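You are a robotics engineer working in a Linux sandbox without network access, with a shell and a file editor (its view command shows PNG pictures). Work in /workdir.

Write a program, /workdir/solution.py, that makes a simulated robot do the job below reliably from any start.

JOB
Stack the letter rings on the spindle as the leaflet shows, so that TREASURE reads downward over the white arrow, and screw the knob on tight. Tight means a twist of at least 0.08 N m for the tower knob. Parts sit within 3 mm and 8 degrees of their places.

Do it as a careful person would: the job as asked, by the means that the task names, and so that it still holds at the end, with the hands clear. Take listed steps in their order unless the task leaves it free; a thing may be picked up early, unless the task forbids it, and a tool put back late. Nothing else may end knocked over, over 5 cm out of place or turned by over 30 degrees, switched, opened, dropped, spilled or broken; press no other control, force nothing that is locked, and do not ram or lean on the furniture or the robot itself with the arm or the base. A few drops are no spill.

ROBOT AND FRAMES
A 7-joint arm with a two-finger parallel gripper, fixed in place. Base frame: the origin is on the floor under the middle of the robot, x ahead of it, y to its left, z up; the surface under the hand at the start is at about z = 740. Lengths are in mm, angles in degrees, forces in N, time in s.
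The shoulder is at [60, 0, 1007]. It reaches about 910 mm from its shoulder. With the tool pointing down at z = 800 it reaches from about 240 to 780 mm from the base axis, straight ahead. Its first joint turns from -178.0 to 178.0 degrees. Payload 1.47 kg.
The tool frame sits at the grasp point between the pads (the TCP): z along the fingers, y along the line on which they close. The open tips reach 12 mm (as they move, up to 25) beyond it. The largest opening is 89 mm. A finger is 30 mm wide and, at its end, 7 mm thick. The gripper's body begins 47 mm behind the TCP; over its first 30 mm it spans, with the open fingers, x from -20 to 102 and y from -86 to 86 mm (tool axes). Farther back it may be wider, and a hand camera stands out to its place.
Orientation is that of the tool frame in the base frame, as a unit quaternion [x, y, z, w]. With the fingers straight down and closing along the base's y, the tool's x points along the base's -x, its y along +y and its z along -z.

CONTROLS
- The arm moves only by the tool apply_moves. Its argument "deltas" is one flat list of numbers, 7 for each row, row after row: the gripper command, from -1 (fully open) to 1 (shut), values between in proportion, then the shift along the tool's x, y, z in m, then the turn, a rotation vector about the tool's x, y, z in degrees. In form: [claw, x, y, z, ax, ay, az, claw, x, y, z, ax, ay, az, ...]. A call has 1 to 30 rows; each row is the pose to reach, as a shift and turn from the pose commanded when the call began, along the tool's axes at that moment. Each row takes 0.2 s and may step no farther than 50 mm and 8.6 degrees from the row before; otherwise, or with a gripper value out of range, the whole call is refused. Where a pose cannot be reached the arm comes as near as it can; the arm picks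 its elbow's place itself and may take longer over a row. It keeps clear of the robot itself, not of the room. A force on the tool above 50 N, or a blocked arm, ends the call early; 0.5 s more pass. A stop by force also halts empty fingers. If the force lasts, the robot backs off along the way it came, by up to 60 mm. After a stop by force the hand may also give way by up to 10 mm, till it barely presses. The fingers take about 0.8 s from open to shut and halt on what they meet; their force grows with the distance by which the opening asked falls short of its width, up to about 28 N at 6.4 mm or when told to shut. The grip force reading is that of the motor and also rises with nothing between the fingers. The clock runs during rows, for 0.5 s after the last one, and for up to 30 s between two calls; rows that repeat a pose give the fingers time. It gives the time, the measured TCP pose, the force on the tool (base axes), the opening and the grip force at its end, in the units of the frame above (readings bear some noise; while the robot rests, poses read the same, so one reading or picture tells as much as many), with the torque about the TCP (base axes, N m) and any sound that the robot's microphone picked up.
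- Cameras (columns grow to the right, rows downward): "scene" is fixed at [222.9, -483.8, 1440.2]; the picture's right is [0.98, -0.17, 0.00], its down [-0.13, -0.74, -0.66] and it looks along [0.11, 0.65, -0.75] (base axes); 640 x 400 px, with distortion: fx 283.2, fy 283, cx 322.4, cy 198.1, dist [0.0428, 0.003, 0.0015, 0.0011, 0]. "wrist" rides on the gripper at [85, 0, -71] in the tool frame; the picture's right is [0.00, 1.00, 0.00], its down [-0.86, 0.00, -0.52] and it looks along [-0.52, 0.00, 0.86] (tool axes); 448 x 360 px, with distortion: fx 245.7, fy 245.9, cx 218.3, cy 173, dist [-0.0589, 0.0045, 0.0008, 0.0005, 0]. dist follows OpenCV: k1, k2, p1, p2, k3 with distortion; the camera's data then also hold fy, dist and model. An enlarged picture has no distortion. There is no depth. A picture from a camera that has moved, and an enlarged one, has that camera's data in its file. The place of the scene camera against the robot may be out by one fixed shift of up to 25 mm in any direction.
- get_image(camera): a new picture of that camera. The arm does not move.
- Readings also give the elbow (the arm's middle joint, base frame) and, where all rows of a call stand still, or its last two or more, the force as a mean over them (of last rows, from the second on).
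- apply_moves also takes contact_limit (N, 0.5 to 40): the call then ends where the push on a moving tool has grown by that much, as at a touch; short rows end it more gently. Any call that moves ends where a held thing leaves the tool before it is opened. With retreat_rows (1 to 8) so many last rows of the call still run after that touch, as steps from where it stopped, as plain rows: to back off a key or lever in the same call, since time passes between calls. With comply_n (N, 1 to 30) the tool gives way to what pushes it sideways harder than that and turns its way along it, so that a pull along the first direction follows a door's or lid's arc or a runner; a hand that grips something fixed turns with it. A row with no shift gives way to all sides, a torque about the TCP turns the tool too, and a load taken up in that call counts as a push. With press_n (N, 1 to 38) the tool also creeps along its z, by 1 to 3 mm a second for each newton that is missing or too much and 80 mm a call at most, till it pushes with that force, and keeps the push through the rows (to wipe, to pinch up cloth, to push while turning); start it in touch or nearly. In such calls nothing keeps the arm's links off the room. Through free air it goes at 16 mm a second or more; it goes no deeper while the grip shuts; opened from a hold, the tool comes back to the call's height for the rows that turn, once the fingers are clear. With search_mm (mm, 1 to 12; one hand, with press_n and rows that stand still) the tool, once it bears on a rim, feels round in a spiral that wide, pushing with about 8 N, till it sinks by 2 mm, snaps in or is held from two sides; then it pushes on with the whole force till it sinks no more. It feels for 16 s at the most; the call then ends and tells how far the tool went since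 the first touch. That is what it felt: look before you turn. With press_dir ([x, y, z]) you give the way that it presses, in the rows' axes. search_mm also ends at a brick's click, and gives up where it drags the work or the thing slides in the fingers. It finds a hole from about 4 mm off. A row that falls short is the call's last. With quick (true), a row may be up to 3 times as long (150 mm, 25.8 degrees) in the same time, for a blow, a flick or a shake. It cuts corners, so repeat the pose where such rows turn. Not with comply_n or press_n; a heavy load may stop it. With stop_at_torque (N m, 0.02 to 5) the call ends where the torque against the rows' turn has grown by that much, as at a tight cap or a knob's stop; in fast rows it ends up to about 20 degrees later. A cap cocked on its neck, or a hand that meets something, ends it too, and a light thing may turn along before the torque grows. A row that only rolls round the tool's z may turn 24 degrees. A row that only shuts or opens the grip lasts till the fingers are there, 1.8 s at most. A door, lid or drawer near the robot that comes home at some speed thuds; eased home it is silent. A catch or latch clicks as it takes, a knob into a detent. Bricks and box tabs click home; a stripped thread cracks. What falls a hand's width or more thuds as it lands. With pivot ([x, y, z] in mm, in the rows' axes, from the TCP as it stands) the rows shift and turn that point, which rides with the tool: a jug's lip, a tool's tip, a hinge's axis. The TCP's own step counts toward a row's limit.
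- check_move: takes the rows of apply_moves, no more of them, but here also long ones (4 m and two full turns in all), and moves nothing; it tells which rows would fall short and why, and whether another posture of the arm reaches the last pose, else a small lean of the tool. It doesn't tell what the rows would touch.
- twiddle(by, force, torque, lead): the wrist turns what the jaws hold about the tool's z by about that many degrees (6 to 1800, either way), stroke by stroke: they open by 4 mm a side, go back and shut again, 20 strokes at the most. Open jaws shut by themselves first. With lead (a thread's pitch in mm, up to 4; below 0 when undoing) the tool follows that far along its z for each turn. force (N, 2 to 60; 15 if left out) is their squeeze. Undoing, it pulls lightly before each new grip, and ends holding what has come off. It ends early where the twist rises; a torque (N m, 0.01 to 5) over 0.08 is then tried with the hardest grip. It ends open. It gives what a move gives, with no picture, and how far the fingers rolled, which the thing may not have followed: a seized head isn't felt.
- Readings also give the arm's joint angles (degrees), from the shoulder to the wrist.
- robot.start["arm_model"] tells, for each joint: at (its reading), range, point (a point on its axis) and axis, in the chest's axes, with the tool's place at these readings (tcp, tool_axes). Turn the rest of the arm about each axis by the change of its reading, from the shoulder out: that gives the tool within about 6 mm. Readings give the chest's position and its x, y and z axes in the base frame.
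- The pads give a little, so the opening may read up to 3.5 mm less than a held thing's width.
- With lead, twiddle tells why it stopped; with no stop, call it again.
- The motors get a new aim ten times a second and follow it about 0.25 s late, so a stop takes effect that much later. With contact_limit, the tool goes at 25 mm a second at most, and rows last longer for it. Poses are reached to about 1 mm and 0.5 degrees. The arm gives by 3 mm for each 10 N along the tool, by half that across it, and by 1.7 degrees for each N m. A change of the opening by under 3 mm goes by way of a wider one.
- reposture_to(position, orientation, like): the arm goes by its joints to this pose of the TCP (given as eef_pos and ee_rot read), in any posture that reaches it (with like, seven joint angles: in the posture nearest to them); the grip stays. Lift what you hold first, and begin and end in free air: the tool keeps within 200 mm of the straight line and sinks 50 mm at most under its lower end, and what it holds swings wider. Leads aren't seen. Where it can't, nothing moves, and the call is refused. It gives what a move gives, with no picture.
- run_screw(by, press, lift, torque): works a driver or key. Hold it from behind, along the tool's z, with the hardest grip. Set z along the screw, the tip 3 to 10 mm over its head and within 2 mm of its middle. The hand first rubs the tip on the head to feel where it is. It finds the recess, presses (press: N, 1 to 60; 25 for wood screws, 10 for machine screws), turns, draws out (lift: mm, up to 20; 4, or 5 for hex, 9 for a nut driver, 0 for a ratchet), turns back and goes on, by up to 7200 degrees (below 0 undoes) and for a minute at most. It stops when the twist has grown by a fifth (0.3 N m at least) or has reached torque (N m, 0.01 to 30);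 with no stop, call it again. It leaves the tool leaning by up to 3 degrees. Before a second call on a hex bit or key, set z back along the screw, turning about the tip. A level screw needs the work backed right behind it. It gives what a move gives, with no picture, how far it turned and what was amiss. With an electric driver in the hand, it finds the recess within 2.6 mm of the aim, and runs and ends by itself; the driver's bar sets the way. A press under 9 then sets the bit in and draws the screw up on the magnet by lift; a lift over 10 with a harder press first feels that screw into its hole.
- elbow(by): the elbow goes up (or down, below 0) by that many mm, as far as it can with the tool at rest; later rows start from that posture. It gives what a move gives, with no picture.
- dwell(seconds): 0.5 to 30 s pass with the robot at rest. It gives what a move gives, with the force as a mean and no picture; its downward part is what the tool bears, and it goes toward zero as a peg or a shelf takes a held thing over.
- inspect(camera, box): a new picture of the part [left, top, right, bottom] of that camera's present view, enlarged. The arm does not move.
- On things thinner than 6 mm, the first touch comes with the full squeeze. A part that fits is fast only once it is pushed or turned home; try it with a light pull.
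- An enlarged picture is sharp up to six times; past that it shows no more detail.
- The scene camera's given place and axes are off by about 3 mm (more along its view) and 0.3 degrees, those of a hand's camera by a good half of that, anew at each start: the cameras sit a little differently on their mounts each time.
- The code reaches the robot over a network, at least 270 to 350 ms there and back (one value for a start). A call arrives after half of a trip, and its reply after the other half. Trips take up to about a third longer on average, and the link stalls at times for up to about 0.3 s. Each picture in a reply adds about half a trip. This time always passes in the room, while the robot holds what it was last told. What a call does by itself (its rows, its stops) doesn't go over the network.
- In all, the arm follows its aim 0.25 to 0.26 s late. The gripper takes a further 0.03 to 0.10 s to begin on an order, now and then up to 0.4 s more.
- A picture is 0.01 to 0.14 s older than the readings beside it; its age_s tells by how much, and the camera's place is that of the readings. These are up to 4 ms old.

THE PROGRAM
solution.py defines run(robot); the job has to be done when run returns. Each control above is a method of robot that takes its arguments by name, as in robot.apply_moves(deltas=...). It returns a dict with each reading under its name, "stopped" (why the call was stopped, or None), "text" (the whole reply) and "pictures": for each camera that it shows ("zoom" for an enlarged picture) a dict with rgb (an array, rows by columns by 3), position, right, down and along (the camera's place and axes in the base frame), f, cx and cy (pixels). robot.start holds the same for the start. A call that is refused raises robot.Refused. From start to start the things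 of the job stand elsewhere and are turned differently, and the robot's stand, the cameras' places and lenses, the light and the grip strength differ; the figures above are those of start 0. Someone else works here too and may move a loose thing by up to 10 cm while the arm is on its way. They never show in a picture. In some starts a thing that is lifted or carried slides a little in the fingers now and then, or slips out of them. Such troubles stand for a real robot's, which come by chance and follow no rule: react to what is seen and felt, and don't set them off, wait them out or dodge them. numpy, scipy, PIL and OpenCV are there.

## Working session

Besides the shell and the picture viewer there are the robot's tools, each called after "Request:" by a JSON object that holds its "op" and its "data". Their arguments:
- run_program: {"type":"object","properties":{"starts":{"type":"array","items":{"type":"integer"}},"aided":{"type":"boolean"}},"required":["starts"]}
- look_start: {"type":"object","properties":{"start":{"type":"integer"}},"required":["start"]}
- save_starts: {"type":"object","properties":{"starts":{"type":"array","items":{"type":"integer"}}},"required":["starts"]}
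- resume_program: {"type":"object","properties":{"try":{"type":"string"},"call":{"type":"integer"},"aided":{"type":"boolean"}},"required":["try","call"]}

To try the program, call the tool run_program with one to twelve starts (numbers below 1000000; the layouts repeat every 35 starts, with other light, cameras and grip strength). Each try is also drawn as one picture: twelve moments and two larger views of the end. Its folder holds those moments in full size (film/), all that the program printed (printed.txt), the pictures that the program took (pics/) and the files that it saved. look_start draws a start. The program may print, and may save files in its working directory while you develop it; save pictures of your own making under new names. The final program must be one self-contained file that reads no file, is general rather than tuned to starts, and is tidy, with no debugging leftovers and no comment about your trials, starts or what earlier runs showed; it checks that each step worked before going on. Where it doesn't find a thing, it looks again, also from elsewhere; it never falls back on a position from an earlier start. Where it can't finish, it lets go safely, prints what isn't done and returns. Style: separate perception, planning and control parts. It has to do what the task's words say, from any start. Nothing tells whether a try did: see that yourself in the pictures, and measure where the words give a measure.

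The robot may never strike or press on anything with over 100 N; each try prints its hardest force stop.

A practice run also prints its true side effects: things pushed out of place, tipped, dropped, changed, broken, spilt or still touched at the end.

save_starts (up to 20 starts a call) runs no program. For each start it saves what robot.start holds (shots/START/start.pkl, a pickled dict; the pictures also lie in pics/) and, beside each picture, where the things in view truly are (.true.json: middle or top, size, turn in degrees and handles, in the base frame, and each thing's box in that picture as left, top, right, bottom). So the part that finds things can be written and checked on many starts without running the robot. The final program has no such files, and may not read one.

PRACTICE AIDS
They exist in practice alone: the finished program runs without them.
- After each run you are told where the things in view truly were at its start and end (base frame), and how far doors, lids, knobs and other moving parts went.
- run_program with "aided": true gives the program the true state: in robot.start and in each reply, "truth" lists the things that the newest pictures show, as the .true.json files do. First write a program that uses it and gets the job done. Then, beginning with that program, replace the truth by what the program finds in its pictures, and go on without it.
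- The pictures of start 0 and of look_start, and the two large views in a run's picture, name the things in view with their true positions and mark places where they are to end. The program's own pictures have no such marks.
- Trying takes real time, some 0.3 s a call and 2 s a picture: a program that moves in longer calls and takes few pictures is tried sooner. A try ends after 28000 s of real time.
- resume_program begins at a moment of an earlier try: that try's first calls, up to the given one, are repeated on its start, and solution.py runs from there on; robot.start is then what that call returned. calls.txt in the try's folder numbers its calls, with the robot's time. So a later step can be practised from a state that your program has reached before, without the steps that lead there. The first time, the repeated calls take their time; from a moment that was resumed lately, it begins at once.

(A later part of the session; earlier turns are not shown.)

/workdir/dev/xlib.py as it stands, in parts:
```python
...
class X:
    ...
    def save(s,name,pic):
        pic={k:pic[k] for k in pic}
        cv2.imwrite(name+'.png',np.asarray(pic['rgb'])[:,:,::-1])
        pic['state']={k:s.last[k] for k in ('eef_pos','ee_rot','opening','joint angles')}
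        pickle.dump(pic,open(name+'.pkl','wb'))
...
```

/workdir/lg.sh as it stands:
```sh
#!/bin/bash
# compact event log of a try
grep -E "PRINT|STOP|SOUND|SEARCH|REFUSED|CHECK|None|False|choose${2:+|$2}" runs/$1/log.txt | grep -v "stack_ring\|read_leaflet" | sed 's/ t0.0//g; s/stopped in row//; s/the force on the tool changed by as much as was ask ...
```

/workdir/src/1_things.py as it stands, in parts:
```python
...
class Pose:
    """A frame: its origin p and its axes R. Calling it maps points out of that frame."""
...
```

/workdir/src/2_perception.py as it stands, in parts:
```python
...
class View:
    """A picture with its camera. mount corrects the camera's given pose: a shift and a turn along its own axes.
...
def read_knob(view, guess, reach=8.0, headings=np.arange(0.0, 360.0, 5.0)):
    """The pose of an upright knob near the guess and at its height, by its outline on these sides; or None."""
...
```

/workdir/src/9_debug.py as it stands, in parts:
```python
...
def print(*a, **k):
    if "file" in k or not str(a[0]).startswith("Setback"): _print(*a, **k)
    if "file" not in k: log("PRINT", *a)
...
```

```bash
cd /workdir && sed -n 1,300p src/5_job.py
```

```text
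# =====================================================================================================================
# The job
# =====================================================================================================================

TRIES = 14
HEADING_TOLERANCE = 2.5
THREAD_START = SPINDLE_TOP + KNOB_HEIGHT / 2 - 2.0  # the height of the knob's middle as its thread takes
THREAD_TURN = (1500.0, 2800.0)  # how far the knob turns from there till it is seated
TIGHT = 0.15  # well over the 0.08 N m that counts as tight


@dataclass
class Load:
    """What the hand holds, and the stance in which it can be set down on the table."""

    name: str
    resting: Stance


class Job:
    def __init__(self, robot):
        self.robot = robot
        self.arm, self.eye = Arm(robot), Eye(robot)
        self.scene = Scene()
        self.planner = Planner(self.scene, Kinematics(robot.start))
        self.middle = None
        self.load = None
        self.last_seen = {}
        self.look_alikes = []
        self.tower_checked = False
        self.screwed = 0.0

    def run(self):
        scene = self.scene
        try:
            self.persist("look over the table", self.survey)
            self.persist("calibrate the hand's camera", self.calibrate)
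            for count in range(1, len(RINGS) + 1):
                self.persist(f"stack the {scene.order[count - 1]} ring", self.stack_rings, count)
            self.persist("screw the knob on", self.screw_knob_on)
        except Unfinished as trouble:
            missing = [*list(scene.order or RINGS)[scene.stacked:], KNOB]
            print(f"Not finished: could not {trouble}. Not in place: {', '.join(missing)}.")
        else:
            print(f"Done: {WORD} stands over the arrow and the knob is tight.")
        self.withdraw()

    def persist(self, what, step, *arguments):
        """Repeat a step till it reports that its aim is reached."""
        for _ in range(TRIES):
            try:
                if step(*arguments):
                    return
            except (Setback, self.robot.Refused) as trouble:
                print(f"Setback while trying to {what}: {trouble}")
                self.recover()
        raise Unfinished(what)

    def recover(self):
        """Put down what the hand still holds, and get it up and clear."""
        self.tower_checked = False
        for action in (self.put_back, self.put_down_here, self.let_go, self.rise):
            try:
                action()
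            except (Setback, self.robot.Refused) as trouble:
                print(f"Setback while clearing the hand: {trouble}")

    def withdraw(self):
        try:
            self.travel(rest_stance(self.arm.stance.point))
        except (Setback, self.robot.Refused) as trouble:
            print(f"The hand stays where it is: {trouble}")

    # ---- Getting about -----------------------------------------------------------------------------------------------

    def rise(self):
        stance = self.arm.stance
        if stance.point[2] < TRAVEL_Z - 3:
            self.arm.move(stance.at_height(TRAVEL_Z), step=25)

    def untwist(self):
        """Take the hand up to a rest stance, and give the arm its plain posture there."""
        arm, rest = self.arm, rest_stance(self.arm.stance.point)
        self.rise()
        way = self.planner.route(arm.stance, rest)
        if way is None or not self.planner.joints_allow(arm.joints, way):
            way = arm.stance.way_to(arm.stance.at_height(SURVEY_Z))
        stopped = arm.follow(way)
        if stopped and arm.stance.point[2] < TRAVEL_Z + 50:
            raise Setback(stopped)
        arm.reposture(rest, rest_posture(rest))

    def open_way(self, plan):
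        """The way that plan(start) gives, if the joints allow it; else None. Untwists the arm where that helps."""
        arm, rest = self.arm, rest_stance(self.arm.stance.point)
        for start, joints in ((arm.stance, arm.joints), (rest, rest_posture(rest))):
            way = plan(start)
            if way is not None and self.planner.joints_allow(joints, way):
                if start is rest:
                    self.untwist()
                return plan(arm.stance)
        return None

    def visit(self, goal):
        """Go to a stance, or to above it if it is a low one. False if there is no way."""
        load = self.load and self.load.name
        if not load or self.scene.on_spindle(Pose(self.arm.stance.point)):
            self.rise()
        way = self.open_way(lambda start: self.planner.route(start, goal, load))
        if way is not None:
            self.arm.move_along(way)
        return way is not None

    def travel(self, goal):
        if not self.visit(goal):
            raise Setback("there is no free way for the hand")

    def hover_over(self, point, z=TRAVEL_Z):
        """Bring the camera over this point. False if there is no way."""
        return any(self.visit(stance.at_height(z)) for stance in self.planner.views_of(point, self.arm.swivel)[:6])

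    # ---- Looking -----------------------------------------------------------------------------------------------------

    def survey(self):
        scene_view = View(self.robot.get_image(camera="scene")["pictures"]["scene"])
        middle = middle_of_work(scene_view)
        self.middle = self.arm.stance.point if middle is None else middle
        self.find(LEAFLET, BASE, *RINGS, KNOB)
        return True

    def find(self, *names):
        """Look from one stance after another for those of the named things whose places aren't known."""
        def missing():
            return [name for name in names if not self.scene.has(name)]

        if not missing():
            return
        self.arm.width = WIDE_OPEN
        if missing()[0] in self.last_seen and self.hover_over(self.last_seen[missing()[0]].p, TRAVEL_Z + 90):
            self.look_for(missing())
        for stance in self.planner.survey_views(self.middle):
            if missing() and self.visit(stance):
                self.look_for(missing())
        if missing():
            self.look_alikes.clear()
            raise Setback("not found: " + ", ".join(missing()))

    def look_for(self, names):
        """Enter into the scene those of the named things that show from where the hand is."""
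        scene, view = self.scene, self.eye.view()
        if LEAFLET in names:
            scene.leaflet, scene.order = read_leaflet(view) or (None, [])
        places = likely_places(view, [name for name in names if name != LEAFLET])
        for score, name, point in sorted(((score, name, point) for name in places for score, point in places[name]),
                                         key=lambda place: -place[0]):
            taken = any(level_distance(point, pose.p) < 20 for pose in scene.loose.values())
            if scene.has(name) or score < 0.66 or taken or scene.hides(view.camera.p, point):
                continue
            if name == BASE:
                guess = Pose.level([*point[:2], TABLE_Z + BASE_HEIGHT], self.last_seen.get(BASE, Pose(point)).heading)
                scene.base, _ = read_base(self.eye.close_up(view, guess.p, 110), guess, scene.stacked, reach=24)
            else:
                self.read_loose(view, name, Pose([*point[:2], TABLE_Z + size_of(name)[1] / 2]), reach=16)
        for name in names:
            if name != BASE and name in self.last_seen and not scene.has(name):
                self.look_for_fallen(view, name)

    def look_for_fallen(self, view, name):
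        """Take a closer look at those patches of this thing's colour that are nearest to where it was lost."""
        lost_at = self.last_seen[name].p
        points = [point for point in patches_of(view, name) if not self.scene.hides(view.camera.p, point)
                  and level_distance(point, lost_at) < 450
                  and not any(other == name and level_distance(point, p) < 20 for other, p in self.look_alikes)]
        for point in sorted(points, key=lambda point: level_distance(point, lost_at))[:2]:
            if self.examine(name, point):
                return
            self.look_alikes.append((name, point))

    def note(self, name, pose):
        """Enter a ring or the knob into the scene, or strike it out if it has no pose."""
        self.scene.loose.pop(name, None)
        if pose is not None:
            self.scene.loose[name] = self.last_seen[name] = pose
        return pose

    def read_loose(self, view, name, guess, reach=10, freedom=LYING, spin=180):
        """Measure a ring or the knob that lies face up near the guess."""
        close = self.eye.close_up(view, guess.p, RING_RADIUS + reach + 4)
        return self.note(name, read_knob(close, guess, reach) if name == KNOB
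                         else read_ring(close, name, guess, freedom, reach, spin))

    def examine(self, name, point):
        """Look from above and from the sides at how a thing lies near this point. False if it isn't there."""
        self.note(name, None)
        self.arm.width = WIDE_OPEN
        if not self.hover_over(point):
            return False
        view = self.eye.view()
        point = min([p for p in patches_of(view, name) if level_distance(p, point) < 40] or [point],
                    key=lambda p: level_distance(p, point))
        views = [self.eye.close_up(view, point, 50)]
        for stance in self.planner.views_round(point):
            if self.visit(stance):
                views.append(self.eye.close_up(self.eye.view(), point, 50))
        pose = read_fallen(views, name, point, self.last_seen[name].R[:, 2]) if len(views) > 1 else None
        if self.note(name, pose) is not None and self.scene.lies_well(name) and not self.scene.on_spindle(pose):
            guess = Pose([*pose.p[:2], TABLE_Z + size_of(name)[1] / 2])
            self.note(name, read_knob(views[0], guess) if name == KNOB else read_ring(views[0], name, guess))
        return self.scene.has(name)

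    def calibrate(self):
        """Find how the camera really sits on the hand, by looking at one ring from several sides."""
        self.find(*RINGS)
        name = min(RINGS, key=lambda n: abs(level_distance(self.scene.loose[n].p, SHOULDER) - 480)
                   - 100 * len(self.planner.calibration_views(self.scene.loose[n].p)))
        ring, sightings = self.scene.loose[name], []
        for stance in self.planner.calibration_views(ring.p):
            if self.visit(stance):
                close = self.eye.close_up(self.eye.view(), ring.p, 38)
                sightings.append((close, read_ring(close, name, ring, spin=9)))
        sightings = [(close, pose) for close, pose in sightings if pose is not None]
        result = calibrate_mount(name, sightings) if len(sightings) >= 4 else None
        if result is None:
            self.note(name, None)
            raise Setback(f"the views of the {name} ring don't agree")
        self.eye.mount = result[0]
        self.note(name, result[1])
        return True

    def measure_base(self):
        """Look straight down on the base, to know where its spindle stands and where its arrow points.

        The rings may hide the arrow; that does no harm while the base has kept its heading."""
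        scene = self.scene
        self.find(BASE)
        for stance in self.planner.views_of(scene.base.p, self.arm.swivel)[:8]:
            if not self.visit(stance):
                continue
            view, known = self.eye.view(), scene.base
            scene.base, arrow = read_base(self.eye.close_up(view, known.p, 90), known, scene.stacked + 1, reach=16)
            if scene.base is None:
                break
            turned = BASE not in self.last_seen or abs(wrap(scene.base.heading - self.last_seen[BASE].heading)) > 30
            if level_distance(scene.base.p, stance.point) < 12 and (arrow or not turned):
                self.last_seen[BASE] = scene.base
                return view
        raise Setback("the base doesn't show clearly")

    def check_tower(self):
        """Measure the base, and see which ring lies uppermost on the spindle and whether it is seated."""
        if self.tower_checked:
            return
        scene, view = self.scene, self.measure_base()
        self.tower_checked = True
        if self.screwed:
            return
        for name in scene.order[max(scene.stacked - 1, 0):scene.stacked + 1][::-1]:
            ring = None if scene.has(name) and not scene.on_spindle(scene.loose[name]) else self.ring_on_spindle(view, name)
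            if ring is not None:
                level = scene.order.index(name)
                seated = scene.is_seated(name, ring, HEADING_TOLERANCE + (level < scene.stacked))
                scene.stacked = level + seated
                self.note(name, None if seated else ring)
                return

    def ring_on_spindle(self, view, name):
        """This ring's pose if it lies on its seat or hangs above it; else None."""
        seat, top = self.scene.seat(name), self.scene.base([0, 0, SPINDLE_TOP + RING_HEIGHT])
        close = self.eye.close_up(view, top, 32)
        for z in np.arange(seat.p[2], top[2], 12.0):
            ring = read_ring(close, name, Pose([*seat.p[:2], z]), LOOSE, reach=6)
            if ring is not None and self.scene.on_spindle(ring):
                return Pose.level([*ring.p[:2], seat.p[2]], ring.heading) if ring.p[2] < seat.p[2] + 3 else ring
        return None

    # ---- Taking and setting down -------------------------------------------------------------------------------------

    def choose(self, name, moves):
        """The first of these (grip, release) pairs that has a free way which the arm's joints allow."""
        self.rise()
        if self.arm.twisted:
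            self.untwist()
        for grip, release in moves:
            if self.open_way(lambda start: self.planner.whole_way(start, name, grip, release)):
                return grip, release
        self.note(name, None)
        raise Setback("no grip is in reach")

    def take(self, name, grip):
        """Come down on a thing, watching it on the way, and grip it. False if it isn't as planned any more."""
        arm, scene, planned = self.arm, self.scene, self.scene.loose[name]
        threaded, watched = scene.on_spindle(planned), scene.lies_well(name)
        arm.width = open_width(name)
        self.travel(grip)
        for height in (0.7,) if threaded else (32.0, 0.0):
            stance = grip.at_height(grip.point[2] + height)
            if watched:
                thing = self.read_loose(self.eye.view(), name, planned, freedom=LOOSE if threaded else LYING, spin=30)
                if thing is None:
                    raise Setback(f"the {name} is not where it was")
```

```bash
cd /workdir && sed -n 300,600p src/5_job.py
```

```text
                    raise Setback(f"the {name} is not where it was")
                twist = 0.0 if name == KNOB else wrap(thing.heading - planned.heading)
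                if level_distance(thing.p, planned.p) > (4 if name == KNOB else 6) or abs(twist) > 5:
                    return False
                if name != KNOB:
                    stance = Stance.facing([*thing.p[:2], stance.point[2]], grip.heading + twist, grip.lean)
                    arm.move(stance.at_height(arm.stance.point[2]))
            if arm.feel_to(stance, 5) and arm.stance.point[2] > stance.point[2] + 2.5:
                self.planner.tried.append(grip)
                scene.loose.clear()
                raise Setback("the hand touched something on its way down")
        self.note(name, None)
        self.load = Load(name, stance)
        arm.grip(0.0)
        if not self.holds():
            self.planner.tried.append(grip)
            raise Setback(f"the fingers closed to {arm.opening:.0f} mm")
        if threaded:
            self.load.resting = replace(stance, point=scene.vacated[-1])
        return True

    def holds(self):
        width = 2 * size_of(self.load.name)[0]
        return width - 5 < self.arm.opening < width + 2

    def let_go(self):
        if self.load:
            self.last_seen[self.load.name] = Pose(self.arm.stance.point)
            self.arm.grip(open_width(self.load.name))
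            self.load = None

    def set_down(self, stance):
        self.travel(stance)
        self.arm.feel_to(stance, 5)
        self.let_go()

    def hangs_free(self):
        """Whether the hand holds something that neither the table nor the spindle would keep in place."""
        point = self.arm.stance.point
        if not self.load or not self.holds():
            return False
        if self.load.name == KNOB and self.screwed:
            return False
        if self.load.name != KNOB and self.scene.on_spindle(Pose(point)):
            return point[2] > self.scene.base.p[2] + SPINDLE_TOP
        return point[2] > self.load.resting.point[2] + 3

    def put_back(self):
        if self.hangs_free():
            self.set_down(self.load.resting)

    def put_down_here(self):
        if self.hangs_free():
            self.arm.feel_to(self.arm.stance.at_height(self.load.resting.point[2]), 4)

    def shift(self, name, moves):
        """Take a thing by the best of these moves. If that leads to the spindle, give it back; else finish it."""
        thing = self.scene.loose[name]
        grip, release = self.choose(name, moves)
        if not self.take(name, grip):
            return None
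        if self.scene.on_spindle(Pose(release.point)):
            return grip, release
        self.load.resting = release
        self.set_down(release)
        self.last_seen[name] = release.tool * grip.tool.inverse() * thing
        self.examine(name, self.last_seen[name].p)
        return None

    def carry_to_spindle(self, release):
        """Bring what is held over the spindle, checking on the way that the tower stands where it stood."""
        scene = self.scene
        self.travel(self.planner.base_view(release))
        view = self.eye.view()
        if scene.stacked:
            top = scene.order[scene.stacked - 1]
            expected = scene.seat(top)
            seen = read_ring(self.eye.close_up(view, expected.p, 36), top, expected, reach=6, spin=9)
        else:
            expected = scene.base
            seen, _ = read_base(self.eye.close_up(view, expected.p, 90), expected, 0)
        if seen is None or level_distance(seen.p, expected.p) > 2.5 or abs(wrap(seen.heading - expected.heading)) > 5:
            raise Setback("the tower is not as it was")
        self.travel(release)
        self.arm.rest()

    # ---- Rings -------------------------------------------------------------------------------------------------------

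    def stack_rings(self, count):
        """One move toward a stack of this many rings. True once they are seen to be seated."""
        scene = self.scene
        self.check_tower()
        if scene.stacked < count:
            self.find(*scene.order[scene.stacked:], KNOB)
            self.move_ring(scene.order[scene.stacked])
            self.check_tower()
        return scene.stacked >= count

    def move_ring(self, name):
        """Take a ring to its seat, or first to where it lies face up and handy."""
        scene, ring, seat = self.scene, self.scene.loose[name], self.scene.seat(name)
        move = self.shift(name, self.planner.ring_moves(name) if scene.lies_well(name)
                          else self.planner.righting_moves(name))
        if move is None:
            return
        grip, release = move
        self.tower_checked = False
        if not scene.on_spindle(ring):
            scene.vacated.append(ring.p)
        if scene.on_spindle(ring) and ring.p[2] < seat.p[2] + 3:
            self.turn_on_spindle(name, release)
        else:
            short = wrap(seat.heading - ring.heading - release.heading + grip.heading)
            self.carry_to_spindle(release)
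            self.thread_on(name, seat.moved(0, -short * UP))
        self.let_go()

    def stance_to_seat(self, name, seat):
        """The stance that puts the ring on this seat, as the camera sees it lie in the fingers."""
        arm, stance = self.arm, self.arm.stance
        guess = Pose(stance.point)
        ring = read_ring(self.eye.close_up(self.eye.view(), guess.p, 38), name, guess, LOOSE, reach=12)
        if ring is None:
            raise Setback("the ring doesn't show in the hand")
        exact = Stance.of(seat * ring.inverse() * arm.tool, arm.swivel)
        lean = exact.lean if abs(exact.lean - stance.lean) > 2 else stance.lean
        lean = np.clip(lean, *DEEP_LEANS) if self.scene.is_deep(name) else lean
        if abs(lean - exact.lean) > 3 or abs(lean - stance.lean) > 12:
            raise Setback("the ring has tilted in the fingers")
        return Stance.facing(seat.p, exact.heading, lean).holding_at(arm.tool.inverse()(ring.p), name)[0]

    def thread_on(self, name, seat):
        """Lower the held ring over the spindle to this seat."""
        arm = self.arm
        for _ in range(3):
            goal = self.stance_to_seat(name, seat)
            on_base = goal.point[2] - seat.p[2] + self.scene.base.p[2] + RING_HEIGHT / 2
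            arm.move(goal.at_height(on_base + SPINDLE_TOP + 10))
            if self.find_shaft(goal, on_base + SHAFT_TOP) and self.lower_ring(goal, seat):
                return
            self.rise()
            arm.rest()
        raise Setback("the ring doesn't go over the spindle")

    def find_shaft(self, goal, shoulder):
        """Get the ring's close bore past the thread and over the shaft's shoulder, feeling round for it if need be."""
        arm, bears = self.arm, False
        if arm.feel_to(goal.at_height(shoulder + 5), 5):
            return False
        for _ in range(4):
            before = arm.stance.point[2]
            arm.press_down(4, **({"search_mm": 3} if bears else {}))
            if arm.stance.point[2] < shoulder - 3:
                return True
            bears = arm.stance.point[2] > before - 0.7
        return False

    def lower_ring(self, goal, seat):
        """Lower the ring along the shaft, with the fingertips above the ring below. True if it has come down."""
        arm = self.arm
        fingertips = goal.tool(hand_points(2 * RING_RADIUS))[:, 2].min()
        lowest = goal.point[2] + max(0.0, seat.p[2] - RING_HEIGHT / 2 + 0.8 - fingertips)
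        for _ in range(4):
            if arm.stance.point[2] < lowest + 1.5:
                break
            arm.feel_to(arm.stance.at_height(lowest), 9)
        return arm.stance.point[2] < lowest + 5

    def turn_on_spindle(self, name, release):
        """Turn the held ring round the spindle, just clear of the ring below, and seat it."""
        arm, taken = self.arm, self.arm.stance
        goal = Stance.facing([*taken.point[:2], release.point[2] + 0.7], release.heading, release.lean)
        arm.move(taken.at_height(taken.point[2] + 2.5), step=5)
        arm.move(goal.at_height(taken.point[2] + 2.5), angle_step=4)
        self.lower_ring(goal, self.scene.seat(name))

    # ---- Knob --------------------------------------------------------------------------------------------------------

    def screw_knob_on(self):
        """One move of the knob: to where it stands upright and handy, onto the thread, or home. True once it is tight."""
        if not self.stack_rings(len(RINGS)):
            return False
        if not self.screwed:
            self.move_knob()
            return False
        self.grip_started_knob()
        self.run_down()
        self.tighten()
        self.let_go()
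        return True

    def move_knob(self):
        scene = self.scene
        self.find(KNOB)
        if not self.examine(KNOB, scene.loose[KNOB].p):
            raise Setback("the knob is not where it was")
        move = self.shift(KNOB, self.planner.knob_moves() if scene.lies_well(KNOB) else self.planner.righting_moves(KNOB))
        if move is not None:
            self.tower_checked = False
            self.carry_to_spindle(move[1])
            self.start_thread()
            self.let_go()

    def knob_in_hand(self):
        """How far the held knob seems to lie from the middle of the fingers."""
        stance = self.arm.stance
        sides = stance.heading + np.r_[-50:51:4, 130:231:4]
        knob = read_knob(self.eye.close_up(self.eye.view(), stance.point, 30), Pose(stance.point), 8, sides)
        return np.inf if knob is None else level_distance(knob.p, stance.point)

    def start_thread(self):
        """Set the held knob on the spindle's end, give it a first stroke, and try it with a light pull."""
        arm, seat = self.arm, Stance(self.scene.base([0, 0, THREAD_START]), STROKE_SWIVEL)
        self.travel(seat)
        arm.rest()
        if self.knob_in_hand() > 2.5:
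            raise Setback("the knob has moved in the fingers")
        arm.move(seat.at_height(seat.point[2] + 9))
        unloaded = arm.wrench(3)[0]
        if not arm.feel_to(seat.at_height(seat.point[2] - 5), 3):
            raise Setback("the knob doesn't meet the spindle")
        arm.press_down(4, **({"search_mm": 5} if arm.stance.point[2] > seat.point[2] + 0.8 else {}))
        angle, stopped = arm.roll(2 * STROKE_SWIVEL, 12, THREAD_LEAD, stop_at_torque=0.12)
        if stopped:
            arm.roll(-angle, 12, THREAD_LEAD)
            raise Setback(f"the knob doesn't turn freely: {stopped}")
        if not self.resists_pull(unloaded):
            raise Setback("the knob's thread hasn't taken")
        self.screwed = angle

    def resists_pull(self, unloaded):
        """Whether the held knob resists a light pull; unloaded is the force that reads in free air."""
        arm, start = self.arm, self.arm.stance
        for rise in np.arange(1.0, 8.0):
            arm.move(start.at_height(start.point[2] + rise))
            if arm.wrench(2)[0] < unloaded - 2:
                arm.move(start.at_height(start.point[2] + rise - 1))
                return True
        return False

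    def grip_started_knob(self):
        arm = self.arm
        grip = Stance(self.scene.base([0, 0, THREAD_START - self.screwed / 360 * THREAD_LEAD]), STROKE_SWIVEL)
        arm.width = open_width(KNOB)
        if not self.open_way(lambda start: self.planner.stroke_way(start, grip)):
            raise Setback("the wrist can't turn freely over the spindle")
        self.travel(grip)
        if arm.feel_to(grip, 5):
            raise Setback("the hand touched something on its way down")
        self.load = Load(KNOB, grip)
        self.close_on_knob()

    def close_on_knob(self):
        self.arm.grip(0.0)
        if not self.holds():
            self.screwed = 0.0
            raise Setback("the knob is not on the spindle")

    def grip_anew(self):
        self.arm.grip(42.0)
        self.arm.roll(self.arm.swivel - STROKE_SWIVEL, 22)
        self.close_on_knob()

    def run_down(self):
        """Screw the knob down stroke by stroke, more slowly near the end, till the torque rises."""
        arm = self.arm
        while self.screwed < THREAD_TURN[1]:
            step, torque = (22, 0.1) if self.screwed < THREAD_TURN[0] else (10, 0.07)
            angle, stopped = arm.roll(arm.swivel + STROKE_SWIVEL, step, THREAD_LEAD, stop_at_torque=torque)
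            self.screwed += angle
            if stopped and "torque" not in stopped:
                raise Setback(stopped)
            if stopped and arm.wrench(4)[1] > 0.035:
                if self.screwed < THREAD_TURN[0]:
                    raise Setback("the knob jams before it is down")
                return
            if arm.swivel < 20 - STROKE_SWIVEL:
                self.grip_anew()
        self.screwed = THREAD_TURN[0]
        raise Setback("the knob turns without getting tight")

    def tighten(self):
        """Turn in small steps till the torque is reached, pressing down so that the loose base doesn't turn along."""
        arm = self.arm
        if arm.swivel < 80 - STROKE_SWIVEL:
            self.grip_anew()
        arm.move(arm.stance.at_height(arm.stance.point[2] - 2.5))
        for _ in range(12):
            torque = arm.wrench(5)[1]
            if torque >= TIGHT:
                return
            arm.roll(np.clip((TIGHT + 0.02 - torque) / 0.008, 3, 10), 1.5)
        raise Setback("the knob doesn't get tight")


def run(robot):
    Job(robot).run()
```

```bash
cd /workdir && ls runs | tail -12; ls runs/020_start2 | head -30; W=170 ./lg.sh 020_start13 "examine|read_fallen|read_knob|take|knob_in" | head -50
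```

```text
019_start26
019_start9
020_start10
020_start11
020_start13
020_start14
020_start2
020_start3
020_start4
020_start5
020_start6
020_start7
calls.txt
film
film.png
k1.pkl
k2.pkl
k3.pkl
log.txt
pics
printed.txt
q.txt
solution.py
[5 t10] read_ring orange -> None 
[8 t10] read_knob P[710. 447.5 749. ] h0.0 -> None 
[19 t34] read_knob P[715. 452.5 749. ] h0.0 -> P[713.4 451.4 749. ] h0.0 TRUE [711.0, 450.0, 749.0] h-49 t0
[50 t84] read_fallen knob -> P[710.9 450.6 748.8] h0.0 t2.1 TRUE [711.0, 450.0, 749.0] h-49 t0
[50 t84] read_knob P[710.9 450.6 749. ] h0.0 -> P[710.9 450.6 749. ] h0.0 TRUE [711.0, 450.0, 749.0] h-49 t0
[50 t84] examine knob [713.39 451.41 749. ] -> True 
[50 t84] choose -> (S[710.9 450.6 749. ] s-20 l40, S[365. 327.2 749. ] s-45 l40) 
[53 t96] read_knob P[710.9 450.6 749. ] h0.0 -> P[711.1 450.5 749. ] h0.0 TRUE [711.0, 450.0, 749.0] h-49 t0
[56 t105] read_knob P[710.9 450.6 749. ] h0.0 -> None 
[56 t105] !! knob: the knob is not where it was
[63 t119] read_knob P[712.5 450. 749. ] h0.0 -> P[710.8 450.3 749. ] h0.0 TRUE [711.0, 450.0, 749.0] h-49 t0
[78 t150] read_fallen knob -> P[710.8 450.6 748.8] h0.0 t3.1 TRUE [711.0, 450.0, 749.0] h-49 t0
[78 t150] read_knob P[710.8 450.6 749. ] h0.0 -> P[711. 450.4 749. ] h0.0 TRUE [711.0, 450.0, 749.0] h-49 t0
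[78 t150] examine knob [710.81 450.31 749. ] -> True 
[78 t150] choose -> (S[711. 450.4 749. ] s-20 l40, S[365. 327.2 749. ] s-45 l40) 
[81 t162] read_knob P[711. 450.4 749. ] h0.0 -> P[710.9 450.6 749. ] h0.0 TRUE [711.0, 450.0, 749.0] h-49 t0
[84 t171] read_knob P[711. 450.4 749. ] h0.0 -> None 
[84 t171] !! knob: the knob is not where it was
[91 t185] read_knob P[712.5 450. 749. ] h0.0 -> P[711. 450.4 749. ] h0.0 TRUE [711.0, 450.0, 749.0] h-49 t0
[103 t204] read_fallen knob -> P[711. 450.5 748.9] h-0.0 t1.5 TRUE [711.0, 450.0, 749.0] h-49 t0
[103 t204] read_knob P[711. 450.5 749. ] h0.0 -> P[710.8 450.5 749. ] h0.0 TRUE [711.0, 450.0, 749.0] h-49 t0
[103 t204] examine knob [710.95 450.45 749. ] -> True 
[103 t204] choose -> (S[710.8 450.5 749. ] s-20 l40, S[365. 327.2 749. ] s-45 l40) 
[106 t217] read_knob P[710.8 450.5 749. ] h0.0 -> P[711.4 450.4 749. ] h0.0 TRUE [711.0, 450.0, 749.0] h-49 t0
[109 t226] read_knob P[710.8 450.5 749. ] h0.0 -> None 
[109 t226] !! knob: the knob is not where it was
[116 t239] read_knob P[712.5 452.5 749. ] h0.0 -> P[711.1 450.2 749. ] h0.0 TRUE [711.0, 450.0, 749.0] h-49 t0
[128 t259] read_fallen knob -> P[710.7 450.5 749. ] h0.0 t3.0 TRUE [711.0, 450.0, 749.0] h-49 t0
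[128 t259] read_knob P[710.7 450.5 749. ] h0.0 -> P[711. 450.4 749. ] h0.0 TRUE [711.0, 450.0, 749.0] h-49 t0
[128 t259] examine knob [711.08 450.22 749. ] -> True 
[128 t259] choose -> (S[711. 450.4 749. ] s-20 l40, S[365. 327.2 749. ] s-45 l40) 
[131 t271] read_knob P[711. 450.4 749. ] h0.0 -> P[710.9 450.4 749. ] h0.0 TRUE [711.0, 450.0, 749.0] h-49 t0
[134 t280] read_knob P[711. 450.4 749. ] h0.0 -> None 
[134 t280] !! knob: the knob is not where it was
[141 t294] read_knob P[712.5 452.5 749. ] h0.0 -> P[710.9 450.4 749. ] h0.0 TRUE [711.0, 450.0, 749.0] h-49 t0
[153 t314] read_fallen knob -> P[710.9 450.5 748.9] h0.0 t1.8 TRUE [711.0, 450.0, 749.0] h-49 t0
[153 t314] read_knob P[710.9 450.5 749. ] h0.0 -> P[711.1 450.5 749. ] h0.0 TRUE [711.0, 450.0, 749.0] h-49 t0
[153 t314] examine knob [710.87 450.36 749. ] -> True 
[153 t314] choose -> (S[711.1 450.5 749. ] s-20 l40, S[365. 327.2 749. ] s-45 l40) 
[156 t324] read_knob P[711.1 450.5 749. ] h0.0 -> P[711. 450.5 749. ] h0.0 TRUE [711.0, 450.0, 749.0] h-49 t0
[159 t333] read_knob P[711.1 450.5 749. ] h0.0 -> None 
[159 t333] !! knob: the knob is not where it was
[166 t346] read_knob P[712.5 452.5 749. ] h0.0 -> P[710.8 450.3 749. ] h0.0 TRUE [711.0, 450.0, 749.0] h-49 t0
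[178 t366] read_fallen knob -> P[710.7 450.5 748.9] h0.0 t2.9 TRUE [711.0, 450.0, 749.0] h-49 t0
[178 t366] read_knob P[710.7 450.5 749. ] h0.0 -> P[711.1 450.5 749. ] h0.0 TRUE [711.0, 450.0, 749.0] h-49 t0
[178 t366] examine knob [710.76 450.31 749. ] -> True 
[178 t366] choose -> (S[711.1 450.5 749. ] s-20 l40, S[365. 327.2 749. ] s-45 l40) 
[181 t376] read_knob P[711.1 450.5 749. ] h0.0 -> P[711. 450.2 749. ] h0.0 TRUE [711.0, 450.0, 749.0] h-49 t0
[184 t385] read_knob P[711.1 450.5 749. ] h0.0 -> None 
[184 t385] !! knob: the knob is not where it was
```

```bash
cd /workdir && cat dev/load.py; cat > dev/t_knob.py <<'EOF'
import glob, pickle, sys
exec(open('dev/load.py').read())
tiles=[]
for f in sorted(glob.glob('runs/020_start*/k*.pkl')):
    d=pickle.load(open(f,'rb'))
    v=View(d['pic'],d['mount'])
    t=[x for x in d['truth'] if 'knob' in x['name']]
    sides=d['heading']+np.r_[-50:51:4,130:231:4]
    k=read_knob(v,Pose(d['point']),8,sides)
    print(f[5:], np.round(d['point'],1), t and np.round(np.array(t[0]['centre'])-d['point'],1), t and t[0]['tilt'], None if k is None else np.round(k.p-d['point'],1))
    tiles.append(np.uint8(v.rgb))
n=len(tiles)
import PIL.Image as I
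sel=tiles[::max(1,n//12)][:12]
while len(sel)%4: sel.append(sel[0]*0)
im=np.vstack([np.hstack(sel[i:i+4]) for i in range(0,len(sel),4)])
I.fromarray(im).resize((im.shape[1]*3//4,im.shape[0]*3//4)).save('/tmp/k.png')
EOF
python dev/t_knob.py
```

```text
import glob,pickle,json,time,sys,warnings
exec(compile(''.join(open(f).read() for f in sorted(glob.glob('/workdir/src/[1-5]_*.py'))),'src','exec'))
def L(f): return pickle.load(open(f,'rb'))
np.set_printoptions(precision=2,suppress=True,linewidth=200)
RUNS=sorted(glob.glob('/workdir/runs/01[23]_start*'))
def things(run):
    T=[t for t in L(run+'/sc.pkl')['truth'] if 'ring' in t['name'] or 'knob' in t['name']]
    return dict(zip(list(RINGS)+[KNOB],T))
020_start11/k1.pkl [ 594.6 -200.1  906. ] [-0.6  1.1  0. ] 0 None
020_start11/k2.pkl [ 593.5 -199.4  906.4] [ 0.5 -0.6 -0.4] 0 None
020_start11/k3.pkl [ 597.9 -199.9  909.3] [-0.9  1.9  1.7] 0 [-0.8  0.8  0. ]
020_start2/k1.pkl [ 595.  -199.7  907.5] [-0.  -0.3  0.5] 0 None
020_start2/k2.pkl [ 596.  -200.4  907.1] [ 0.   1.4 -0.1] 1 None
020_start2/k3.pkl [ 596.4 -199.6  908.2] [ 0.6 -0.4  0.8] 0 [ 0.2 -0.9  0. ]
020_start3/k1.pkl [595.2 100.2 906.4] [-0.2 -0.2  0.6] 0 None
020_start3/k2.pkl [595.3  99.8 906.7] [-1.3  1.2  1.3] 0 [-0.3  0.2  0. ]
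020_start4/k1.pkl [593.9 252.5 906.6] [0.1 0.5 0.4] 0 None
020_start4/k2.pkl [595.  251.8 905.9] [-1.   0.2 -0.9] 0 None
020_start4/k3.pkl [593.4 251.9 905. ] [0.6 0.1 1. ] 0 None
020_start4/k4.pkl [595.7 250.8 909.2] [ 0.3  0.2 -1.2] 0 None
020_start4/k5.pkl [595.4 251.1 907.7] [ 0.6 -0.1  1.3] 0 [0.2 0.  0. ]
020_start6/k1.pkl [ 645.1 -149.6  906.5] [ 0.9 -0.4 -0.5] 0 None
020_start6/k2.pkl [ 644.5 -150.6  907.6] [ 0.5 -0.4  0.4] 0 None
020_start6/k3.pkl [ 645.3 -150.5  907.1] [ 0.7 -0.5 -1.1] 0 None
020_start6/k4.pkl [ 644.9 -149.9  907.4] [ 0.1 -0.1 -0.4] 0 None
020_start6/k5.pkl [ 645.6 -150.6  906.9] [ 0.4 -0.4 -0.9] 1 None
020_start6/k6.pkl [ 645.1 -150.4  907.8] [-1.1  1.4  0.2] 0 None
020_start6/k7.pkl [ 645.2 -150.3  908.3] [-0.2  0.3  0.7] 0 None
020_start6/k8.pkl [ 645.4 -150.7  907.3] [ 0.6 -0.3  0.7] 0 [-0.1 -0.6  0. ]
020_start7/k1.pkl [596.1 299.2 908.5] [-0.1 -0.2 -0.5] 0 None
020_start7/k2.pkl [598.  302.9 906.3] [2.  0.1 1.7] 0 [ 3.5 -0.2  0. ]
020_start7/k3.pkl [598.1 302.9 907. ] [-0.1  0.1  1. ] 0 [ 0.1 -0.1  0. ]
```

View /tmp/k.png

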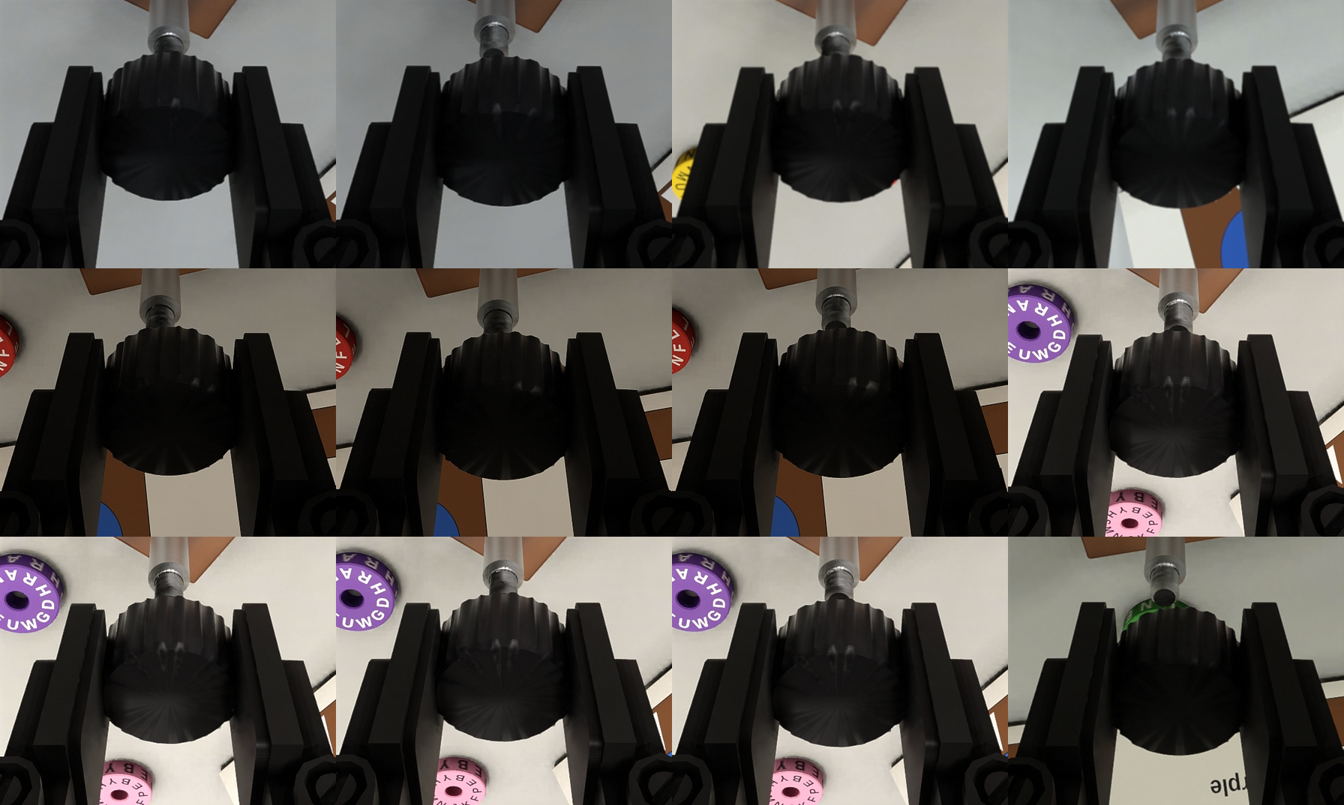

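```bash
cd /workdir && ls runs/020_start13/pics | sed -n 1,60p | tr '\n' ' '; echo; sed -n 50,58p runs/020_start13/calls.txt | cut -c1-150; for s in 3 6 11; do echo == $s; W=150 ./lg.sh 020_start$s "examine|read_fallen|read_knob|take|knob_in" | head -22; done
```

```text
000_scene.json 000_scene.png 000_wrist.json 000_wrist.png 001_scene.json 001_scene.png 005_wrist.json 005_wrist.png 006_zoom.json 006_zoom.png 008_zoom.json 008_zoom.png 009_zoom.json 009_zoom.png 010_zoom.json 010_zoom.png 011_zoom.json 011_zoom.png 012_zoom.json 012_zoom.png 014_zoom.json 014_zoom.png 015_zoom.json 015_zoom.png 016_zoom.json 016_zoom.png 019_wrist.json 019_wrist.png 020_zoom.json 020_zoom.png 023_wrist.json 023_wrist.png 024_zoom.json 024_zoom.png 025_zoom.json 025_zoom.png 028_wrist.json 028_wrist.png 029_zoom.json 029_zoom.png 031_wrist.json 031_wrist.png 032_zoom.json 032_zoom.png 035_wrist.json 035_wrist.png 036_zoom.json 036_zoom.png 038_wrist.json 038_wrist.png 039_zoom.json 039_zoom.png 042_wrist.json 042_wrist.png 043_zoom.json 043_zoom.png 046_wrist.json 046_wrist.png 047_zoom.json 047_zoom.png 
50 85.6 s inspect
51 95.8 s apply_moves
52 97.0 s get_image
53 97.9 s inspect
54 104.7 s apply_moves
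55 105.7 s get_image
56 106.6 s inspect
57 109.6 s apply_moves
58 112.6 s apply_moves
== 3
[5 t11] read_knob P[ 715. -102.5 749. ] h0.0 -> P[ 719.1 -105.8 749. ] h0.0 TRUE [718.0, -106.0, 749.0] h-91 t0
[51 t94] read_fallen knob -> P[ 718.1 -107.1 749. ] h0.0 t2.9 TRUE [718.0, -106.0, 749.0] h-91 t0
[51 t94] read_knob P[ 718.1 -107.1 749. ] h0.0 -> P[ 718.3 -106.9 749. ] h0.0 TRUE [718.0, -106.0, 749.0] h-91 t0
[51 t94] examine knob [ 719.06 -105.77 749. ] -> True 
[54 t109] choose -> (S[ 718.3 -106.9 749. ] s-6 l0, S[594.6 99.7 891. ] s0 l0) 
[57 t114] read_knob P[ 718.3 -106.9 749. ] h0.0 -> P[ 718.6 -107.4 749. ] h0.0 TRUE [718.0, -106.0, 749.0] h-91 t0
[60 t122] read_knob P[ 718.3 -106.9 749. ] h0.0 -> P[ 719.3 -107.7 749. ] h0.0 TRUE [718.0, -106.0, 749.0] h-91 t0
[62 t130] take knob -> True 
[65 t135] read_base -> (P[595.2 99.3 765. ] h179.8, False) [([595.0, 100.0, 811.0], -180.0)]
[71 t149] read_knob P[595.2 100.2 906.4] h0.0 -> None 
[71 t149] knob_in_hand -> inf 
[71 t149] !! knob: the knob has moved in the fingers
[82 t184] read_knob P[ 717.5 -105. 749. ] h0.0 -> P[ 718.1 -106.5 749. ] h0.0 TRUE [718.0, -106.0, 749.0] h-90 t0
[97 t212] read_fallen knob -> P[ 717.7 -107.2 748.9] h0.0 t1.7 TRUE [718.0, -106.0, 749.0] h-90 t0
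[97 t212] read_knob P[ 717.7 -107.2 749. ] h0.0 -> P[ 718. -106.7 749. ] h0.0 TRUE [718.0, -106.0, 749.0] h-90 t0
[97 t212] examine knob [ 718.09 -106.5 749. ] -> True 
[100 t225] choose -> (S[ 718. -106.7 749. ] s-6 l0, S[595.1 99.7 891. ] s0 l0) 
[103 t230] read_knob P[ 718. -106.7 749. ] h0.0 -> P[ 718.6 -107.2 749. ] h0.0 TRUE [718.0, -106.0, 749.0] h-90 t0
[106 t238] read_knob P[ 718. -106.7 749. ] h0.0 -> None 
[106 t238] !! knob: the knob is not where it was
[113 t253] read_knob P[ 735. -190. 749.] h0.0 -> P[ 733.5 -194.9 749. ] h0.0 TRUE [734.0, -195.0, 749.0] h-100 t0
[125 t274] read_fallen knob -> P[ 733.9 -195.7 748.5] h0.0 t3.9 TRUE [734.0, -195.0, 749.0] h-100 t0
== 6
[6 t10] read_knob P[730. -22.5 749. ] h0.0 -> P[728.4 -23.4 749. ] h0.0 TRUE [727.0, -23.0, 749.0] h-62 t0
[46 t78] read_fallen knob -> P[726.8 -23.6 748.1] h-0.0 t2.4 TRUE [727.0, -23.0, 749.0] h-62 t0
[46 t78] read_knob P[726.8 -23.6 749. ] h0.0 -> P[726.6 -23.5 749. ] h0.0 TRUE [727.0, -23.0, 749.0] h-62 t0
[46 t78] examine knob [728.44 -23.43 749. ] -> True 
[49 t91] choose -> (S[726.6 -23.5 749. ] s2 l0, S[ 644.8 -150.1 891. ] s0 l0) 
[52 t97] read_knob P[726.6 -23.5 749. ] h0.0 -> P[727.1 -23.4 749. ] h0.0 TRUE [727.0, -23.0, 749.0] h-62 t0
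[55 t105] read_knob P[726.6 -23.5 749. ] h0.0 -> None 
[55 t105] !! knob: the knob is not where it was
[62 t119] read_knob P[725. 35. 749.] h0.0 -> P[724.5 37.7 749. ] h0.0 TRUE [725.0, 38.0, 749.0] h-65 t0
[74 t139] read_fallen knob -> P[724.9 37.7 748.1] h0.0 t2.4 TRUE [725.0, 38.0, 749.0] h-65 t0
[74 t139] read_knob P[724.9 37.7 749. ] h0.0 -> P[724.8 37.9 749. ] h0.0 TRUE [725.0, 38.0, 749.0] h-65 t0
[74 t139] examine knob [724.54 37.65 749. ] -> True 
[77 t151] choose -> (S[724.8 37.9 749. ] s-3 l0, S[ 645. -150.2 891. ] s0 l0) 
[80 t156] read_knob P[724.8 37.9 749. ] h0.0 -> P[725. 37.9 749. ] h0.0 TRUE [725.0, 38.0, 749.0] h-65 t0
[83 t165] read_knob P[724.8 37.9 749. ] h0.0 -> P[725.8 38.1 749. ] h0.0 TRUE [725.0, 38.0, 749.0] h-65 t0
[85 t172] take knob -> True 
[88 t176] read_base -> (P[ 645.3 -150.1 765. ] h-179.9, False) [([645.0, -150.0, 811.0], -180.0)]
[94 t190] read_knob P[ 645.1 -149.6 906.5] h0.0 -> None 
[94 t190] knob_in_hand -> inf 
[94 t190] !! knob: the knob has moved in the fingers
[104 t220] read_knob P[725. 37.5 749. ] h0.0 -> P[722.6 37.8 749. ] h0.0 TRUE [723.0, 38.0, 749.0] h-75 t0
[116 t240] read_fallen knob -> P[722.6 37.7 748.4] h0.0 t1.9 TRUE [723.0, 38.0, 749.0] h-75 t0
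== 11
[5 t10] read_ring orange -> None 
[8 t10] read_knob P[ 737.5 -220. 749. ] h0.0 -> None 
[15 t27] read_knob P[ 735. -225. 749.] h0.0 -> P[ 739.9 -224.4 749. ] h0.0 TRUE [744.0, -225.0, 749.0] h-179 t0
[48 t85] read_fallen knob -> P[ 743.8 -224.5 749.1] h-0.0 t2.4 TRUE [744.0, -225.0, 749.0] h-179 t0
[48 t85] read_knob P[ 743.8 -224.5 749. ] h0.0 -> P[ 744. -224.3 749. ] h0.0 TRUE [744.0, -225.0, 749.0] h-179 t0
[48 t85] examine knob [ 739.89 -224.39 749. ] -> True 
[48 t85] choose -> (S[ 744. -224.3 749. ] s18 l20, S[532.3 9.2 749. ] s45 l20) 
[51 t95] read_knob P[ 744. -224.3 749. ] h0.0 -> P[ 744.2 -224.3 749. ] h0.0 TRUE [744.0, -225.0, 749.0] h-179 t0
[54 t104] read_knob P[ 744. -224.3 749. ] h0.0 -> P[ 744.4 -224.3 749. ] h0.0 TRUE [744.0, -225.0, 749.0] h-179 t0
[56 t111] take knob -> True 
[72 t154] read_fallen knob -> P[532.9 8.8 748.8] h-0.0 t3.6 TRUE [533.0, 9.0, 749.0] h-133 t0
[72 t154] read_knob P[532.9 8.8 749. ] h0.0 -> P[532.7 8.8 749. ] h0.0 TRUE [533.0, 9.0, 749.0] h-133 t0
[72 t154] examine knob [532.29 9.19 749. ] -> True 
[81 t171] read_fallen knob -> P[532.6 8.8 749.2] h-0.0 t3.8 TRUE [533.0, 9.0, 749.0] h-133 t0
[81 t171] read_knob P[532.6 8.8 749. ] h0.0 -> P[532.6 8.8 749. ] h0.0 TRUE [533.0, 9.0, 749.0] h-133 t0
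[81 t171] examine knob [532.65 8.79 749. ] -> True 
[81 t171] choose -> (S[532.6 8.8 749. ] s14 l0, S[ 594.8 -199.8 891. ] s0 l0) 
[84 t178] read_knob P[532.6 8.8 749. ] h0.0 -> P[532.9 9.1 749. ] h0.0 TRUE [533.0, 9.0, 749.0] h-133 t0
[87 t187] read_knob P[532.6 8.8 749. ] h0.0 -> P[533.5 9.4 749. ] h0.0 TRUE [533.0, 9.0, 749.0] h-133 t0
[89 t194] take knob -> True 
[92 t198] read_base -> (P[ 595.2 -199.7 765. ] h179.9, False) [([595.0, -200.0, 811.0], -180.0)]
[98 t213] read_knob P[ 594.6 -200.1 906. ] h0.0 -> None 
```

```bash
cd /workdir && python -c "
import PIL.Image as I, glob
fs=sorted(glob.glob('runs/020_start13/pics/0*_zoom.png'))
print([f[-12:] for f in fs][14:26])
sel=[f for f in fs if 50<=int(f[-12:-9])<=58][:3]+[sorted(glob.glob('runs/020_start3/pics/06[01]_zoom.png'))[0]]
print(sel)
im=I.new('RGB',(448*len(sel),360))
for i,f in enumerate(sel): im.paste(I.open(f),(448*i,0))
im.resize((im.width*3//4,270)).save('/tmp/a.png')"; cat runs/020_start13/pics/056_zoom.json | head -c 600; ls runs/020_start13/pics | grep -E "^05"
```

```text
['036_zoom.png', '039_zoom.png', '043_zoom.png', '047_zoom.png', '051_zoom.png', '055_zoom.png', '059_zoom.png', '062_zoom.png', '067_zoom.png', '071_zoom.png', '076_zoom.png', '080_zoom.png']
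['runs/020_start13/pics/051_zoom.png', 'runs/020_start13/pics/055_zoom.png', 'runs/020_start3/pics/061_zoom.png']
050_wrist.json
050_wrist.png
051_zoom.json
051_zoom.png
054_wrist.json
054_wrist.png
055_zoom.json
055_zoom.png
057_wrist.json
057_wrist.png
059_zoom.json
059_zoom.pngcat: runs/020_start13/pics/056_zoom.json: No such file or directory
```

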